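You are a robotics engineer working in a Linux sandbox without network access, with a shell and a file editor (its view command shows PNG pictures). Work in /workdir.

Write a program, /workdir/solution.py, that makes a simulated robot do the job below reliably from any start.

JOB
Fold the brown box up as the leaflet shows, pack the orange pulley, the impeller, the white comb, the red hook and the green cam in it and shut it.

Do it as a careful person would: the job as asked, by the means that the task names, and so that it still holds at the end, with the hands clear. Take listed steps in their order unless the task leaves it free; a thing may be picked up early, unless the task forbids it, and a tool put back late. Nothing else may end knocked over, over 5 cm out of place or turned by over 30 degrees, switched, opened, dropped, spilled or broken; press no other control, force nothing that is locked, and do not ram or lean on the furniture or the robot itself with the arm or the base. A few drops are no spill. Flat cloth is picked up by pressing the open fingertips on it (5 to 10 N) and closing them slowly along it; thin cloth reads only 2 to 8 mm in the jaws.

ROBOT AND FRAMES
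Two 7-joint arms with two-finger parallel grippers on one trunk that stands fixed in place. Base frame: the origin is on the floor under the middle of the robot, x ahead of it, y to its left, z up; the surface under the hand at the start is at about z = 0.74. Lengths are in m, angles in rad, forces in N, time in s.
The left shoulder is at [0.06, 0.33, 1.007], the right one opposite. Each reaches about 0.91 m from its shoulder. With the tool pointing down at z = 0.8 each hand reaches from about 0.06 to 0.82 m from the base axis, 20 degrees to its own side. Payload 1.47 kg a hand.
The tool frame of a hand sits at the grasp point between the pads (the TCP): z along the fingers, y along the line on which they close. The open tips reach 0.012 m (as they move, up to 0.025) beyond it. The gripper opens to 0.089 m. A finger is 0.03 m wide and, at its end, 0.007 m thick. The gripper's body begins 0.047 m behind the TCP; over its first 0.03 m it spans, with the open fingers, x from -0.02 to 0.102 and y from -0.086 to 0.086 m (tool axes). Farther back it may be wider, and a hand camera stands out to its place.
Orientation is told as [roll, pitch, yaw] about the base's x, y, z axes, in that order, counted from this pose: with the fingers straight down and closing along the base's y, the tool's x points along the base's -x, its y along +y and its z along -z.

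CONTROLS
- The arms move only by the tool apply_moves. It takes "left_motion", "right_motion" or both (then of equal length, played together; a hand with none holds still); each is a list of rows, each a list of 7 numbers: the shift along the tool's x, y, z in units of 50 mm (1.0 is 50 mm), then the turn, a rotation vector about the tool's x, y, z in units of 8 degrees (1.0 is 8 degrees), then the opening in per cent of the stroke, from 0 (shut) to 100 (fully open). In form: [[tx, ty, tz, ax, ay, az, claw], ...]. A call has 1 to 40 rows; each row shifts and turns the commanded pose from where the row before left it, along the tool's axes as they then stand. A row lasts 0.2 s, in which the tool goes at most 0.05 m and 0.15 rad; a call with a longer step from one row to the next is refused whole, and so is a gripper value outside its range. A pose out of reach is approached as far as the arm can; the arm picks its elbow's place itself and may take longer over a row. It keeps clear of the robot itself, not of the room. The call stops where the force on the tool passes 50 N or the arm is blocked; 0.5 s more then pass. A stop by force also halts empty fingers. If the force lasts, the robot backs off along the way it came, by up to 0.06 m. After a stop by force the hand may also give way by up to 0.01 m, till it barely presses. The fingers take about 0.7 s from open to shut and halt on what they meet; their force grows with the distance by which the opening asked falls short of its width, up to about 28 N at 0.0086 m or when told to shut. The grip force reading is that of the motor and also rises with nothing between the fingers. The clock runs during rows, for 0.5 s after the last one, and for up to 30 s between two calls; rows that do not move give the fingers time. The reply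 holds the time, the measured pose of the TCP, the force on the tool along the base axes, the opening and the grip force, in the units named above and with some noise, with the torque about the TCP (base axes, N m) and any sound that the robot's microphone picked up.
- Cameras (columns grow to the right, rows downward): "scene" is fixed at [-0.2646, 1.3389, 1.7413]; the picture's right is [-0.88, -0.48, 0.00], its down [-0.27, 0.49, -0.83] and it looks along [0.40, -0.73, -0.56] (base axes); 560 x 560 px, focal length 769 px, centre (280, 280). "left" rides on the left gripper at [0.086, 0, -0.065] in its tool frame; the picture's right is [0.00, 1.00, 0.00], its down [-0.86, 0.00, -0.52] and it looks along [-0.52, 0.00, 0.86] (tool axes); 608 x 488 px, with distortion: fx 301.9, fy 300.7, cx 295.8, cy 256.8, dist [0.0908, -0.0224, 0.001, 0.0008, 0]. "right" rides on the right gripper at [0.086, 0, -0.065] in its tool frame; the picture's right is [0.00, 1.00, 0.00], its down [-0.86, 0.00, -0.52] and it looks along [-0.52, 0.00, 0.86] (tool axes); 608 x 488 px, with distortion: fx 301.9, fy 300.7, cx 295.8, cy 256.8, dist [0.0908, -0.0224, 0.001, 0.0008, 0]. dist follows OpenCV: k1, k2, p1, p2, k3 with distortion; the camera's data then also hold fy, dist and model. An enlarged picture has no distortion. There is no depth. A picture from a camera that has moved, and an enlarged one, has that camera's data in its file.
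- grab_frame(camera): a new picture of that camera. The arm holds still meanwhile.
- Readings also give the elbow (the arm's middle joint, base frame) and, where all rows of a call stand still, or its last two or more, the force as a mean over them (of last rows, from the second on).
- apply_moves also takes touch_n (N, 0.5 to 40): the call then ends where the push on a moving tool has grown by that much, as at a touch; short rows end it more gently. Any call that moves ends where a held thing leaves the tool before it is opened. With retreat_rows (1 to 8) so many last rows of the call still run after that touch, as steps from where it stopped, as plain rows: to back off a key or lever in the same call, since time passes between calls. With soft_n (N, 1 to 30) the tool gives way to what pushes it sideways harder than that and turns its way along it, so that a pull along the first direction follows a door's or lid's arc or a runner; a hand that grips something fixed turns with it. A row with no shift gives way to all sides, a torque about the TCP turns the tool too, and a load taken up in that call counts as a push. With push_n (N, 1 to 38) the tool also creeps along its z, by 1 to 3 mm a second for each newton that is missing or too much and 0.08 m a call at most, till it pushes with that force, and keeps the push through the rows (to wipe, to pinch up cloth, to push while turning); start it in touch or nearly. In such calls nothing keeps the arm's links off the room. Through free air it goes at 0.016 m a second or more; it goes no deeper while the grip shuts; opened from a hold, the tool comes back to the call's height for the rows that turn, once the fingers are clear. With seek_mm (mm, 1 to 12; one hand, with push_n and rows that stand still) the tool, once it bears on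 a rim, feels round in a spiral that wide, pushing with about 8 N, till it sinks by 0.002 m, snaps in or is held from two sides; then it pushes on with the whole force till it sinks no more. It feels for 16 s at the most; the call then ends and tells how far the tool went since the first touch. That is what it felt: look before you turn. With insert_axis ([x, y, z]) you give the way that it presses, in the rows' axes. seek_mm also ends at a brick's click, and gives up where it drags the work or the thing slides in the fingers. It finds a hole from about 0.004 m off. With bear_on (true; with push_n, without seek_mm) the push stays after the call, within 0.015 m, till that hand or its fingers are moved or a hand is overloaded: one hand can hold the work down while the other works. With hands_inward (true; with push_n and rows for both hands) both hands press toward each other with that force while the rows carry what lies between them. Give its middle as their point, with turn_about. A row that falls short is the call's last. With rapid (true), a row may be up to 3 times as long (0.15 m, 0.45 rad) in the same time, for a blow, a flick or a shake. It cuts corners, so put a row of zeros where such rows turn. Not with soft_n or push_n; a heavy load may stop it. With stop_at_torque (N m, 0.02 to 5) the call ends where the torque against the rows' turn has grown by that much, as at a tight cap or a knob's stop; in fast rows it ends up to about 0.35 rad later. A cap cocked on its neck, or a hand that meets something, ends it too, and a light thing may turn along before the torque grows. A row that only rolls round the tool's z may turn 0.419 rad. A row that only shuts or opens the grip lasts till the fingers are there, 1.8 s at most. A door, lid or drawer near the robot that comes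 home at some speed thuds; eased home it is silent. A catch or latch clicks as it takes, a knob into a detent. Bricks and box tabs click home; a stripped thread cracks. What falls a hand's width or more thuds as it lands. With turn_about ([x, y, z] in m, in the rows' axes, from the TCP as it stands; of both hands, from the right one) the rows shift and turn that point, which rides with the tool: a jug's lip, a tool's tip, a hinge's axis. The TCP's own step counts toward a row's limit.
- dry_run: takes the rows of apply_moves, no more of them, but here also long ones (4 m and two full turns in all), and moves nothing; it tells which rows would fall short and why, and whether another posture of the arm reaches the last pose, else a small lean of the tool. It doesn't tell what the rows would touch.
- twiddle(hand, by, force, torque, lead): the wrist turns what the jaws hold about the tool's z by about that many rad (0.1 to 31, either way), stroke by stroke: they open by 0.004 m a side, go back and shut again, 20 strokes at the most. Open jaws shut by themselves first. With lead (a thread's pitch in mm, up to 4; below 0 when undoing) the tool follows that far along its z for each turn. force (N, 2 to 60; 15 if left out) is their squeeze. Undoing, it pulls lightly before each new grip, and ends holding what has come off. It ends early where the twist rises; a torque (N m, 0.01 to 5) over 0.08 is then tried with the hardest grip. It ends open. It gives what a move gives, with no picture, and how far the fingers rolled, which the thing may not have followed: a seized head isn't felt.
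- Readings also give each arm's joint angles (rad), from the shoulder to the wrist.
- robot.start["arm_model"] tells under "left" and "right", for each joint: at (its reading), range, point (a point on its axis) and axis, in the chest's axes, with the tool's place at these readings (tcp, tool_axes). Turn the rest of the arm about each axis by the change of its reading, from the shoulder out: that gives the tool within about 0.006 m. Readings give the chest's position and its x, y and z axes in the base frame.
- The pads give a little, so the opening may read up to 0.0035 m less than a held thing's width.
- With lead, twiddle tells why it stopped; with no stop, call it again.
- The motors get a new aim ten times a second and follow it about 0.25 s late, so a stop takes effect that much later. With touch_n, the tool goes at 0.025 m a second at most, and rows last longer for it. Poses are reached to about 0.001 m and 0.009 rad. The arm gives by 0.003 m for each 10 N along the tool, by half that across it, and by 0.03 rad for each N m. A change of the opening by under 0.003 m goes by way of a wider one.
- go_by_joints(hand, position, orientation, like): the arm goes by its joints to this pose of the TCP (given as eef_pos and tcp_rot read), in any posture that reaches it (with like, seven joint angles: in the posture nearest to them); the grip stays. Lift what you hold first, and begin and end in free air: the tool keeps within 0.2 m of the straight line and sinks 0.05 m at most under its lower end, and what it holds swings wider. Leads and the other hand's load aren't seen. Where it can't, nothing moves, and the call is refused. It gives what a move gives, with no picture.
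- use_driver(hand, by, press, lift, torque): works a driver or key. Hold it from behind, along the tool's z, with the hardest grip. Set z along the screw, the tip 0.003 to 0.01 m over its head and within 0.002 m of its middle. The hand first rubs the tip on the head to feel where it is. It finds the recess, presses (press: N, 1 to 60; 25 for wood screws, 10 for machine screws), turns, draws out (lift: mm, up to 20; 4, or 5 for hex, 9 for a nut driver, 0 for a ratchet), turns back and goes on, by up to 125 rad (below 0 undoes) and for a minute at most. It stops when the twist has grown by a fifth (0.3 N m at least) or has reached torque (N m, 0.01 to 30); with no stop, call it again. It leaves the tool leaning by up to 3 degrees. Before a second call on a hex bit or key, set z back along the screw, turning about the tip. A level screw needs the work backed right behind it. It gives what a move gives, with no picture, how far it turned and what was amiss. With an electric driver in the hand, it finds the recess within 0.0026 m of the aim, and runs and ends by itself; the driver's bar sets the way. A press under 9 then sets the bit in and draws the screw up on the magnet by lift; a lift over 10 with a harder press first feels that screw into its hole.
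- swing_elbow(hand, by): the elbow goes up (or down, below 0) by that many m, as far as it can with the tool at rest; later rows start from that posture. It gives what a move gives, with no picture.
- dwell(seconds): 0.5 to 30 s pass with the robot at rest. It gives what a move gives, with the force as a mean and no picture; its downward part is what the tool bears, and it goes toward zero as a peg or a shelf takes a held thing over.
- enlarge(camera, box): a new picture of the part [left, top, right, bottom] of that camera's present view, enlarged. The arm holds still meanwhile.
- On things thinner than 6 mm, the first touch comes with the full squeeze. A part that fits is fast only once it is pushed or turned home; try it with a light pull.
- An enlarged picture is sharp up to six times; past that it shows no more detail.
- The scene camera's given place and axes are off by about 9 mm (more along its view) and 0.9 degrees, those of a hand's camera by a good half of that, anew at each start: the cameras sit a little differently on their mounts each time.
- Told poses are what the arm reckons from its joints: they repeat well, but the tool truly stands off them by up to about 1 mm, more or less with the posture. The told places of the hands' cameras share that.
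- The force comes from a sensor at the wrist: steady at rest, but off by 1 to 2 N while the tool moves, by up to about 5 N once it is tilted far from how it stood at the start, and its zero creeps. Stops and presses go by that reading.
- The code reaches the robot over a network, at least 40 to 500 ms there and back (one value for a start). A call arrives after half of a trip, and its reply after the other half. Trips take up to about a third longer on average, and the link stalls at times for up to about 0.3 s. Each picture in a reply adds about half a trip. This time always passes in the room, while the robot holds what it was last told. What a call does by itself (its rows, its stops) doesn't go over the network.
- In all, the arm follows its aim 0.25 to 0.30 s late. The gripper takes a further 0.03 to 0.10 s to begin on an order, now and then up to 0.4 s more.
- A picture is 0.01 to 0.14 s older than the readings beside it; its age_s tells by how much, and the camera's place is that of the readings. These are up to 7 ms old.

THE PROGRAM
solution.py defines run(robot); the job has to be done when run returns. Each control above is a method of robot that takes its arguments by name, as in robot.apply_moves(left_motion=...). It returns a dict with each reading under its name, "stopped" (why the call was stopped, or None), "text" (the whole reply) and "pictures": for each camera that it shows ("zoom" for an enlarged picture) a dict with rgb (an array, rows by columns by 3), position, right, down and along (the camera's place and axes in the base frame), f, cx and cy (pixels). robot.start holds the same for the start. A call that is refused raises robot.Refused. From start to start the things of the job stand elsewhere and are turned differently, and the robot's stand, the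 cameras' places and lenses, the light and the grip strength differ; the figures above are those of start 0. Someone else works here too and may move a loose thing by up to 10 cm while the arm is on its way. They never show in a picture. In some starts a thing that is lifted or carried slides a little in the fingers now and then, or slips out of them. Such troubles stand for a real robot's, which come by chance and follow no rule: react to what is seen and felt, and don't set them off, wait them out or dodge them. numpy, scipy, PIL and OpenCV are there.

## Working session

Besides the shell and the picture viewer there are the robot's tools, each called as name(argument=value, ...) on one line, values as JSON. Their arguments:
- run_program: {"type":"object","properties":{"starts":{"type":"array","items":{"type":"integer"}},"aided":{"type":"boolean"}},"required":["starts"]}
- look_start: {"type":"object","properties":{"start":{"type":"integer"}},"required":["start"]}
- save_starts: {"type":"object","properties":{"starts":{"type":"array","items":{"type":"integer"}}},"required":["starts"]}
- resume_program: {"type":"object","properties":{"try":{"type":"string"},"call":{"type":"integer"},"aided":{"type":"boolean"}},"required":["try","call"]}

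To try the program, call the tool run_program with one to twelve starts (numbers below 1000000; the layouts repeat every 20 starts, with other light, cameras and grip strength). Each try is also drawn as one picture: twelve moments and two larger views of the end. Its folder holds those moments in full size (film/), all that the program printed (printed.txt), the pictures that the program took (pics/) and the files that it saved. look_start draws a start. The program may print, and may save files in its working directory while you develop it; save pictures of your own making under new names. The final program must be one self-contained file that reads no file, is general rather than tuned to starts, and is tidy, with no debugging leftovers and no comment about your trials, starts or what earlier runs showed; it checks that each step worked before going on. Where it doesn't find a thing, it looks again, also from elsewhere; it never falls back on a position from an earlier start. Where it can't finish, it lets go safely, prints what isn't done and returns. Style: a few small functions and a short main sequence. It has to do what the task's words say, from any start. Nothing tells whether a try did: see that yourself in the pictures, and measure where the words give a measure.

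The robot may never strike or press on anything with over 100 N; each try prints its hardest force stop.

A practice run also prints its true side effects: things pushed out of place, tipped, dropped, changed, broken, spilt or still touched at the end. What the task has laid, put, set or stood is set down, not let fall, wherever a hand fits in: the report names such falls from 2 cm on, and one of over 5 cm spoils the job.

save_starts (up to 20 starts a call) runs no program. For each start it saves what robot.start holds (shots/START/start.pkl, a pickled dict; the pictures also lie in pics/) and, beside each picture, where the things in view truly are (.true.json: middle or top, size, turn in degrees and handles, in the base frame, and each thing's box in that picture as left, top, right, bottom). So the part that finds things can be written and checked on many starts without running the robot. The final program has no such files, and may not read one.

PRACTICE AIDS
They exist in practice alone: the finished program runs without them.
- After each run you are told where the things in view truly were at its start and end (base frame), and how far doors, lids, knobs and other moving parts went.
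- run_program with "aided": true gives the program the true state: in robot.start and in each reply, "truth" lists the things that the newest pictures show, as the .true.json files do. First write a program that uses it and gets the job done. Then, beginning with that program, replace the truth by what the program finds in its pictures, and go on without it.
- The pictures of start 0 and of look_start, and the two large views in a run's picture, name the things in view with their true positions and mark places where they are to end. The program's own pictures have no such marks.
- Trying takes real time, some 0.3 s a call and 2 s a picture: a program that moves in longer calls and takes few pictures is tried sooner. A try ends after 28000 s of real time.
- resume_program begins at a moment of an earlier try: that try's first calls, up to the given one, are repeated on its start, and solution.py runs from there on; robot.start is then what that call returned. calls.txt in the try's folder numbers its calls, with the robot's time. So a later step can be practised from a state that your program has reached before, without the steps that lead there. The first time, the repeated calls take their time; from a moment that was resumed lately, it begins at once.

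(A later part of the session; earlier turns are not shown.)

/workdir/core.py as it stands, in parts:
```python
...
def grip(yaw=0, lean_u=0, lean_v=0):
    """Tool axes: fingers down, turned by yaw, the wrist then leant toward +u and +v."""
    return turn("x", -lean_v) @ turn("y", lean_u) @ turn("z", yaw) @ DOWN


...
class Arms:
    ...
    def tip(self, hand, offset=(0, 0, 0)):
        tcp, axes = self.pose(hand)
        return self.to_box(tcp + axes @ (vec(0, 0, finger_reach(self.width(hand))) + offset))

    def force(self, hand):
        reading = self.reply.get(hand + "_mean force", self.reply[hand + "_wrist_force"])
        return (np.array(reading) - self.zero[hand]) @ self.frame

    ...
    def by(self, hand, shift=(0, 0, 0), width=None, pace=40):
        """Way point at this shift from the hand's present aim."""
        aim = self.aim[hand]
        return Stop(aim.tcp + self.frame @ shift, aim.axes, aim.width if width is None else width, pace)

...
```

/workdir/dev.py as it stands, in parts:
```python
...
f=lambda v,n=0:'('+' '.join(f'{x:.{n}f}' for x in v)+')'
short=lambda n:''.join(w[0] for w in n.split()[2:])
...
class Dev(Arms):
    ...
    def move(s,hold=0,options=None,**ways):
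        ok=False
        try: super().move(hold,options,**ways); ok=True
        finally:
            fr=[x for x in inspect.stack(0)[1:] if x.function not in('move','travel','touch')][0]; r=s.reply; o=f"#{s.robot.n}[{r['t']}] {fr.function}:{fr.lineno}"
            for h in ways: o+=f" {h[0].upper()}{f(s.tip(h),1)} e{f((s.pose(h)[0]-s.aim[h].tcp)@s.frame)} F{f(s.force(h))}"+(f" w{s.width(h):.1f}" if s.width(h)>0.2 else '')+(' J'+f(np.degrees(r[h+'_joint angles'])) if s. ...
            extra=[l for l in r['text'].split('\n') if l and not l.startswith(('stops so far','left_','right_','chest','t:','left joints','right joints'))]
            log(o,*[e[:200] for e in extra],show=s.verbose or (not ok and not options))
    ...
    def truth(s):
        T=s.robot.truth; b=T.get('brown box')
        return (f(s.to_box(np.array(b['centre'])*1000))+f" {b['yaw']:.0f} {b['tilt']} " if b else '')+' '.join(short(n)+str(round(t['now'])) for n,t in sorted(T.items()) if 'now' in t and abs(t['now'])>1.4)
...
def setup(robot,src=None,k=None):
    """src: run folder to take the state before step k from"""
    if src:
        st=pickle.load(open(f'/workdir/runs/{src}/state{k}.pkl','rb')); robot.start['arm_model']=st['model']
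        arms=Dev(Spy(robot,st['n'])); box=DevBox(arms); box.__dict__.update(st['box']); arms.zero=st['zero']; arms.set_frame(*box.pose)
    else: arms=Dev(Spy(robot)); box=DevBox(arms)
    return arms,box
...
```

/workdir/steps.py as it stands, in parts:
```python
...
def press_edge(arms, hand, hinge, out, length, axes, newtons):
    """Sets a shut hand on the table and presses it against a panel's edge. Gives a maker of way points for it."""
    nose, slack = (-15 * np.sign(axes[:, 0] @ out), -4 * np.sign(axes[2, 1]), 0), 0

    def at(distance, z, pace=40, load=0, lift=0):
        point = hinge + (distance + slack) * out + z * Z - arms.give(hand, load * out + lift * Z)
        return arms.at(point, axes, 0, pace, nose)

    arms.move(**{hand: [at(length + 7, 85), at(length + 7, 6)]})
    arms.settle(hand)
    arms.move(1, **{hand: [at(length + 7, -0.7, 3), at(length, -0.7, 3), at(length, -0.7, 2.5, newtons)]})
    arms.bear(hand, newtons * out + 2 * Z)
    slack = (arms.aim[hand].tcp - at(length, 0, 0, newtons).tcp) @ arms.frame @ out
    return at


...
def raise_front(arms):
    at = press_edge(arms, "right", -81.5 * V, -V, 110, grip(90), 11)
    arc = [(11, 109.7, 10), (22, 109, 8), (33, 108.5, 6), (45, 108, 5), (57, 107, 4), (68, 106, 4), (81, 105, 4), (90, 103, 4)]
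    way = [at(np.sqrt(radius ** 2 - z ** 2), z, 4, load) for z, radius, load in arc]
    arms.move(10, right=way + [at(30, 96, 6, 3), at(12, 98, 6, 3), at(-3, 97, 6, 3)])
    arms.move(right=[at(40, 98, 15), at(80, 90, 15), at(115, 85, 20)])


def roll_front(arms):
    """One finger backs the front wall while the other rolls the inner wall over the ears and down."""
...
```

```bash
cd /workdir && cat > solution.py <<'E'
import sys; sys.path.insert(0,'/workdir')
from dev import *
def run(robot):
    arms,box=setup(robot,'062_start4',6); arms.joints=False
    def ang():
        T=arms.robot.truth; return ' '.join(short(n)+'%.1f'%T[n]['now'] for n in ('brown box front wall','brown box wall top','brown box inner wall') if n in T)
    for pace,load in [(4,11)]*4+[(11,11)]*2+[(1.5,11)]*2+[(4,7)]*2+[(4,15)]*2:
        at = press_edge(arms, "right", -81.5 * V, -V, 110, grip(90), load)
        a=f(arms.tip('right'),1)+f(arms.force('right'))
        arms.move(right=[at(109.2,11,pace,load-1)]); arms.robot.grab_frame(camera='right')
        print(pace,load,a,f(arms.tip('right'),1),f(arms.force('right')),ang(),arms.truth()[:12])
        arms.move(right=[at(125,12,8),at(125,30)])
E
```

```text
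(no output)
```

resume_program(try="062_start4", call=116, aided=true)

```text
start 4: the program ran to its end; ended at 431 s after 61 calls; force stops 0; side effects: order box is still touched; picture: runs/064_start4/film.png
truly, at the start (base frame, m): brown box middle [0.388, 0.153, 0.741], turned -24.0 degrees; orange pulley middle [0.287, -0.236, 0.748], turned 78.0 degrees; brown box inside top [0.389, 0.155, 0.743], turned -24.0 degrees; impeller middle [0.541, -0.004, 0.748], turned -26.0 degrees; white comb middle [0.275, -0.16, 0.748], turned -78.0 degrees; red hook middle [0.582, 0.122, 0.748], turned 131.0 degrees; green cam middle [0.356, -0.126, 0.748], turned 105.0 degrees; brown box back wall middle [0.432, 0.252, 0.741], turned to -0.0 degrees (shut 90.0, open 0.0); brown box right side middle [0.491, 0.107, 0.741], turned to -0.0 degrees (shut 90.0, open 0.0); brown box right back ear middle [0.535, 0.206, 0.741], turned to 0.0 degrees (shut 90.0, open 0.0); brown box left side middle [0.285, 0.199, 0.741], turned to -0.0 degrees (shut 90.0, open 0.0); brown box front wall middle [0.344, 0.054, 0.741], turned to -0.0 degrees (shut 90.0, open 0.0); yellow plug middle [0.434, -0.276, 0.745], turned -90.0 degrees; brown box left back ear middle [0.328, 0.297, 0.741], turned to 0.0 degrees (shut 90.0, open 0.0); brown box right front ear middle [0.448, 0.009, 0.741], turned to -0.0 degrees (shut 90.0, open 0.0); brown box lid middle [0.474, 0.346, 0.741], turned to 0.0 degrees (shut 90.0, open 0.0)
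truly, at the end (base frame, m): brown box middle [0.381, 0.18, 0.741], turned -3.0 degrees; brown box inside top [0.381, 0.182, 0.743], turned -3.0 degrees; impeller middle [0.541, -0.004, 0.748], turned -26.0 degrees; white comb middle [0.275, -0.16, 0.748], turned -78.0 degrees; red hook middle [0.582, 0.122, 0.748], turned 131.0 degrees; green cam middle [0.356, -0.126, 0.748], turned 105.0 degrees; brown box back wall middle [0.387, 0.288, 0.742], turned to 0.3 degrees (shut 90.0, open 0.0); brown box left back ear middle [0.324, 0.263, 0.772], turned to 86.3 degrees (shut 90.0, open 0.0); brown box right back ear middle [0.446, 0.257, 0.771], turned to 85.6 degrees (shut 90.0, open 0.0); brown box inner wall middle [0.372, 0.013, 0.743], turned to 1.0 degrees (shut 90.0, open 0.0); brown box wall top middle [0.374, 0.042, 0.742], turned to 0.9 degrees (shut 90.0, open 0.0); brown box left side middle [0.291, 0.185, 0.768], turned to 81.7 degrees (shut 90.0, open 0.0); brown box right side middle [0.47, 0.175, 0.768], turned to 84.2 degrees (shut 90.0, open 0.0); brown box front wall middle [0.375, 0.072, 0.742], turned to 0.2 degrees (shut 90.0, open 0.0); brown box left front ear middle [0.316, 0.104, 0.772], turned to 86.6 degrees (shut 90.0, open 0.0); brown box right front ear middle [0.437, 0.096, 0.771], turned to 84.7 degrees (shut 90.0, open 0.0)
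truly, parts that move: brown box back wall turns from 90 (shut) to 0 (open) degrees: -0 at the start, -0 to 0.3 on the way, 0.3 at the end; brown box right side turns from 90 (shut) to 0 (open) degrees: -0 at the start, -0 to 84.3 on the way, 84.2 at the end; brown box right back ear turns from 90 (shut) to 0 (open) degrees: 0 at the start, 0 to 85.7 on the way, 85.6 at the end; brown box left side turns from 90 (shut) to 0 (open) degrees: -0 at the start, -0 to 81.8 on the way, 81.7 at the end; brown box front wall turns from 90 (shut) to 0 (open) degrees: -0 at the start, -0 to 4.5 on the way, 0.2 at the end; brown box left back ear turns from 90 (shut) to 0 (open) degrees: 0 at the start, 0 to 86.3 on the way, 86.3 at the end; brown box right front ear turns from 90 (shut) to 0 (open) degrees: -0 at the start, -0 to 84.8 on the way, 84.7 at the end; brown box lid turns from 90 (shut) to 0 (open) degrees: 0 at the start, -0.3 to 0 on the way, -0.3 at the end
4 11 (-0.2 -207.4 0.2)(1 -10 1) (-0.5 -206.7 9.1) (2 -10 -0) fw3.1 wt2.3 iw1.9 (1 1 1) -2 0
4 11 (-0.2 -207.1 -0.2)(1 -11 4) (-0.4 -206.3 9.4) (1 -9 -0) fw3.5 wt3.0 iw2.6 (1 1 1) -2 0
4 11 (0.3 -206.8 0.2)(2 -10 2) (0.2 -205.7 10.5) (1 -10 0) fw3.6 wt3.3 iw2.9 (1 1 1) -3 0
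4 11 (-1.0 -206.9 0.1)(1 -11 4) (-1.6 -206.2 10.1) (2 -8 -1) fw3.9 wt2.7 iw2.3 (1 1 1) -3 0
11 11 (0.1 -206.8 -0.0)(1 -11 6) (-0.2 -206.0 10.4) (2 -9 1) fw3.8 wt3.0 iw2.5 (1 1 1) -3 0
11 11 (-0.4 -206.6 0.1)(1 -11 5) (-0.5 -205.9 10.2) (2 -9 0) fw3.8 wt2.9 iw2.5 (-0 1 1) -3 
1.5 11 (-0.3 -206.7 0.2)(1 -9 2) (-0.8 -205.7 10.6) (3 -7 -0) fw4.3 wt3.0 iw2.6 (-0 1 1) -3 
1.5 11 (0.1 -206.6 -0.1)(2 -10 3) (-0.2 -205.8 10.3) (1 -8 0) fw3.9 wt2.9 iw2.5 (-0 2 1) -3 
4 7 (-0.6 -206.4 -0.0)(1 -5 2) (-0.8 -205.8 10.0) (2 -4 -1) fw4.5 wt2.2 iw1.8 (1 1 1) -3 0
4 7 (0.2 -206.6 0.1)(0 -8 4) (0.2 -205.9 10.3) (2 -5 0) fw4.5 wt2.7 iw2.2 (1 1 1) -3 0
4 15 (-0.3 -206.5 -0.0)(2 -13 3) (-1.1 -205.0 10.7) (1 -10 0) fw3.4 wt3.7 iw3.2 (-0 2 1) -3 
4 15 (-0.8 -206.0 0.1)(2 -12 1) (-1.1 -205.1 10.9) (2 -10 0) fw3.5 wt3.4 iw3.0 (-0 2 1) -3
```

```bash
cd /workdir && python3 - <<'E'
s=open('steps.py').read()
s=s.replace('''    slack = (arms.aim[hand].tcp - at(length, 0, 0, newtons).tcp) @ arms.frame @ out
''','''    slack = (arms.tip(hand, nose) - hinge) @ out - length
''')
s=s.replace('''arc = [(11, 109.7, 10), (22, 109, 8), (33, 108.5, 6), (45, 108, 5), (57, 107, 4), (68, 106, 4), (81, 105, 4), (90, 103, 4)]''','''arc = [(11, 109.5, 11), (22, 107.5, 9), (33, 106, 7), (45, 105, 6), (57, 104, 5), (68, 103.5, 4), (81, 103, 4), (90, 102, 4)]''')
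open('steps.py','w').write(s)
E
cat > solution.py <<'E'
import sys; sys.path.insert(0,'/workdir')
from dev import *
def run(robot):
    arms,box=setup(robot,'062_start4',6); arms.joints=False
    arms.aim['left']=arms.aim['left']._replace(width=50)
    def ang():
        arms.robot.grab_frame(camera='left');T=dict(arms.robot.truth); arms.robot.grab_frame(camera='right'); T.update(arms.robot.truth); return ' '.join(short(n)+'%.1f'%T[n]['now'] for n in ('brown box front wall','brown box wall top','brown box inner wall','brown box left front ear','brown box right front ear') if n in T)
    at = press_edge(arms, "right", -81.5 * V, -V, 110, grip(90), 11)
    arc = [(11, 109.5, 11), (22, 107.5, 9), (33, 106, 7), (45, 105, 6), (57, 104, 5), (68, 103.5, 4), (81, 103, 4), (90, 102, 4)]
    way = [at(np.sqrt(radius ** 2 - z ** 2), z, 4, load) for z, radius, load in arc]+[at(30, 96, 6, 3), at(12, 98, 6, 3), at(-3, 97, 6, 3)]
    for w in way:
        arms.move(right=[w]); t=arms.tip('right',(-15,0,0)); print(f(t,1),'r%.1f'%np.hypot(t[1]+81.5,t[2]),f(arms.force('right'),1),ang())
    arms.move(10,right=way[-1:])
    arms.move(right=[at(40, 98, 15), at(80, 90, 15), at(115, 85, 20)]); print(ang())
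    roll_front(arms); print(ang())
    arms.move(2, right=[arms.by("right", width=0, pace=1), arms.at((0, -74, 75), grip(180)),
                        arms.at((0, -74, 60), grip(180), 0, 5), arms.at((0, -74, 51), grip(180), 0, 2)])
    arms.move(right=[arms.at((0, -74, 100), grip(180))]); print(ang(),arms.clicks)
E
```

```text
(no output)
```

resume_program(try="062_start4", call=116, aided=true)

```text
start 4: the program ran to its end; ended at 406 s after 60 calls; force stops 0; side effects: order box is still touched; picture: runs/065_start4/film.png
truly, at the start (base frame, m): brown box middle [0.388, 0.153, 0.741], turned -24.0 degrees; orange pulley middle [0.287, -0.236, 0.748], turned 78.0 degrees; brown box inside top [0.389, 0.155, 0.743], turned -24.0 degrees; impeller middle [0.541, -0.004, 0.748], turned -26.0 degrees; white comb middle [0.275, -0.16, 0.748], turned -78.0 degrees; red hook middle [0.582, 0.122, 0.748], turned 131.0 degrees; green cam middle [0.356, -0.126, 0.748], turned 105.0 degrees; brown box back wall middle [0.432, 0.252, 0.741], turned to -0.0 degrees (shut 90.0, open 0.0); brown box right side middle [0.491, 0.107, 0.741], turned to -0.0 degrees (shut 90.0, open 0.0); brown box right back ear middle [0.535, 0.206, 0.741], turned to 0.0 degrees (shut 90.0, open 0.0); brown box left side middle [0.285, 0.199, 0.741], turned to -0.0 degrees (shut 90.0, open 0.0); brown box front wall middle [0.344, 0.054, 0.741], turned to -0.0 degrees (shut 90.0, open 0.0); yellow plug middle [0.434, -0.276, 0.745], turned -90.0 degrees; brown box left back ear middle [0.328, 0.297, 0.741], turned to 0.0 degrees (shut 90.0, open 0.0); brown box right front ear middle [0.448, 0.009, 0.741], turned to -0.0 degrees (shut 90.0, open 0.0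); brown box lid middle [0.474, 0.346, 0.741], turned to 0.0 degrees (shut 90.0, open 0.0)
truly, at the end (base frame, m): brown box middle [0.382, 0.178, 0.741], turned -3.0 degrees; orange pulley middle [0.287, -0.236, 0.748], turned 78.0 degrees; brown box inside top [0.382, 0.18, 0.743], turned -3.0 degrees; white comb middle [0.275, -0.16, 0.748], turned -78.0 degrees; green cam middle [0.356, -0.126, 0.748], turned 105.0 degrees; brown box back wall middle [0.387, 0.286, 0.742], turned to 0.4 degrees (shut 90.0, open 0.0); brown box left back ear middle [0.328, 0.261, 0.769], turned to 86.3 degrees (shut 90.0, open 0.0); brown box right back ear middle [0.443, 0.256, 0.768], turned to 85.6 degrees (shut 90.0, open 0.0); brown box wall top middle [0.379, 0.1, 0.795], turned to 81.1 degrees (shut 90.0, open 0.0); brown box inner wall middle [0.379, 0.103, 0.769], turned to 98.0 degrees (shut 90.0, open 0.0); brown box front wall middle [0.378, 0.096, 0.768], turned to 89.5 degrees (shut 90.0, open 0.0); brown box left side middle [0.295, 0.182, 0.768], turned to 88.8 degrees (shut 90.0, open 0.0); brown box right side middle [0.469, 0.174, 0.768], turned to 89.1 degrees (shut 90.0, open 0.0); brown box right front ear middle [0.436, 0.097, 0.768], turned to 89.6 degrees (shut 90.0, open 0.0); brown box lid middle [0.391, 0.389, 0.742], turned to -0.4 degrees (shut 90.0, open 0.0); brown box left lid wing middle [0.289, 0.397, 0.742], turned to 0.2 degrees (shut 90.0, open 0.0)
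truly, parts that move: brown box back wall turns from 90 (shut) to 0 (open) degrees: -0 at the start, -0 to 0.4 on the way, 0.4 at the end; brown box right side turns from 90 (shut) to 0 (open) degrees: -0 at the start, -0 to 90.1 on the way, 89.1 at the end; brown box right back ear turns from 90 (shut) to 0 (open) degrees: 0 at the start, 0 to 85.7 on the way, 85.6 at the end; brown box left side turns from 90 (shut) to 0 (open) degrees: -0 at the start, -0 to 90.1 on the way, 88.8 at the end; brown box front wall turns from 90 (shut) to 0 (open) degrees: -0 at the start, -0 to 91 on the way, 89.5 at the end; brown box left back ear turns from 90 (shut) to 0 (open) degrees: 0 at the start, 0 to 86.3 on the way, 86.3 at the end; brown box right front ear turns from 90 (shut) to 0 (open) degrees: -0 at the start, -0 to 95.9 on the way, 89.6 at the end; brown box lid turns from 90 (shut) to 0 (open) degrees: 0 at the start, -0.4 to 0 on the way, -0.4 at the end
(-0.5 -191.3 9.9) r110.2 (1.9 -10.8 0.6) fw2.8 wt2.4 iw2.1 lfe86.7 rfe84.8
(-0.8 -189.0 20.9) r109.5 (0.2 -11.4 1.5) fw3.7 wt7.7 iw7.3 lfe86.6 rfe84.8
(-0.6 -185.0 32.1) r108.4 (-1.5 -10.7 1.9) fw5.3 wt12.6 iw12.0 lfe86.6 rfe84.8
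(-0.3 -177.9 45.1) r106.4 (-0.5 -9.0 2.9) fw8.1 wt19.5 iw14.5 lfe86.6 rfe84.8
(-0.5 -169.0 56.9) r104.3 (-0.3 -6.1 2.0) fw12.5 wt27.2 iw14.5 lfe86.6 rfe84.8
(-0.1 -159.4 68.1) r103.5 (0.2 -4.2 0.2) fw18.6 wt31.1 iw13.8 lfe86.6 rfe84.8
(-0.4 -144.7 81.3) r103.0 (-0.5 -3.9 1.7) fw28.3 wt34.5 iw12.5 lfe86.6 rfe84.8
(-0.1 -128.3 90.8) r102.1 (-0.1 -2.9 0.4) fw38.5 wt36.9 iw11.2 lfe86.6 rfe84.8
(0.2 -110.8 97.2) r101.5 (0.7 -2.4 0.6) fw50.0 wt36.3 iw10.4 lfe86.6 rfe84.8
(-0.2 -92.2 99.7) r100.3 (0.3 -2.2 1.3) fw61.4 wt36.0 iw10.2 lfe86.6 rfe84.9
(-0.2 -77.7 98.8) r98.9 (0.7 -1.6 1.8) fw71.1 wt35.2 iw9.7 lfe86.6 rfe86.4
fw38.2 wt18.3 iw1.2 lfe86.6 rfe84.8
fw89.6 wt78.2 iw100.9 lfe89.6 rfe89.6
fw89.5 wt81.1 iw98.0 lfe89.6 rfe89.6 2
```

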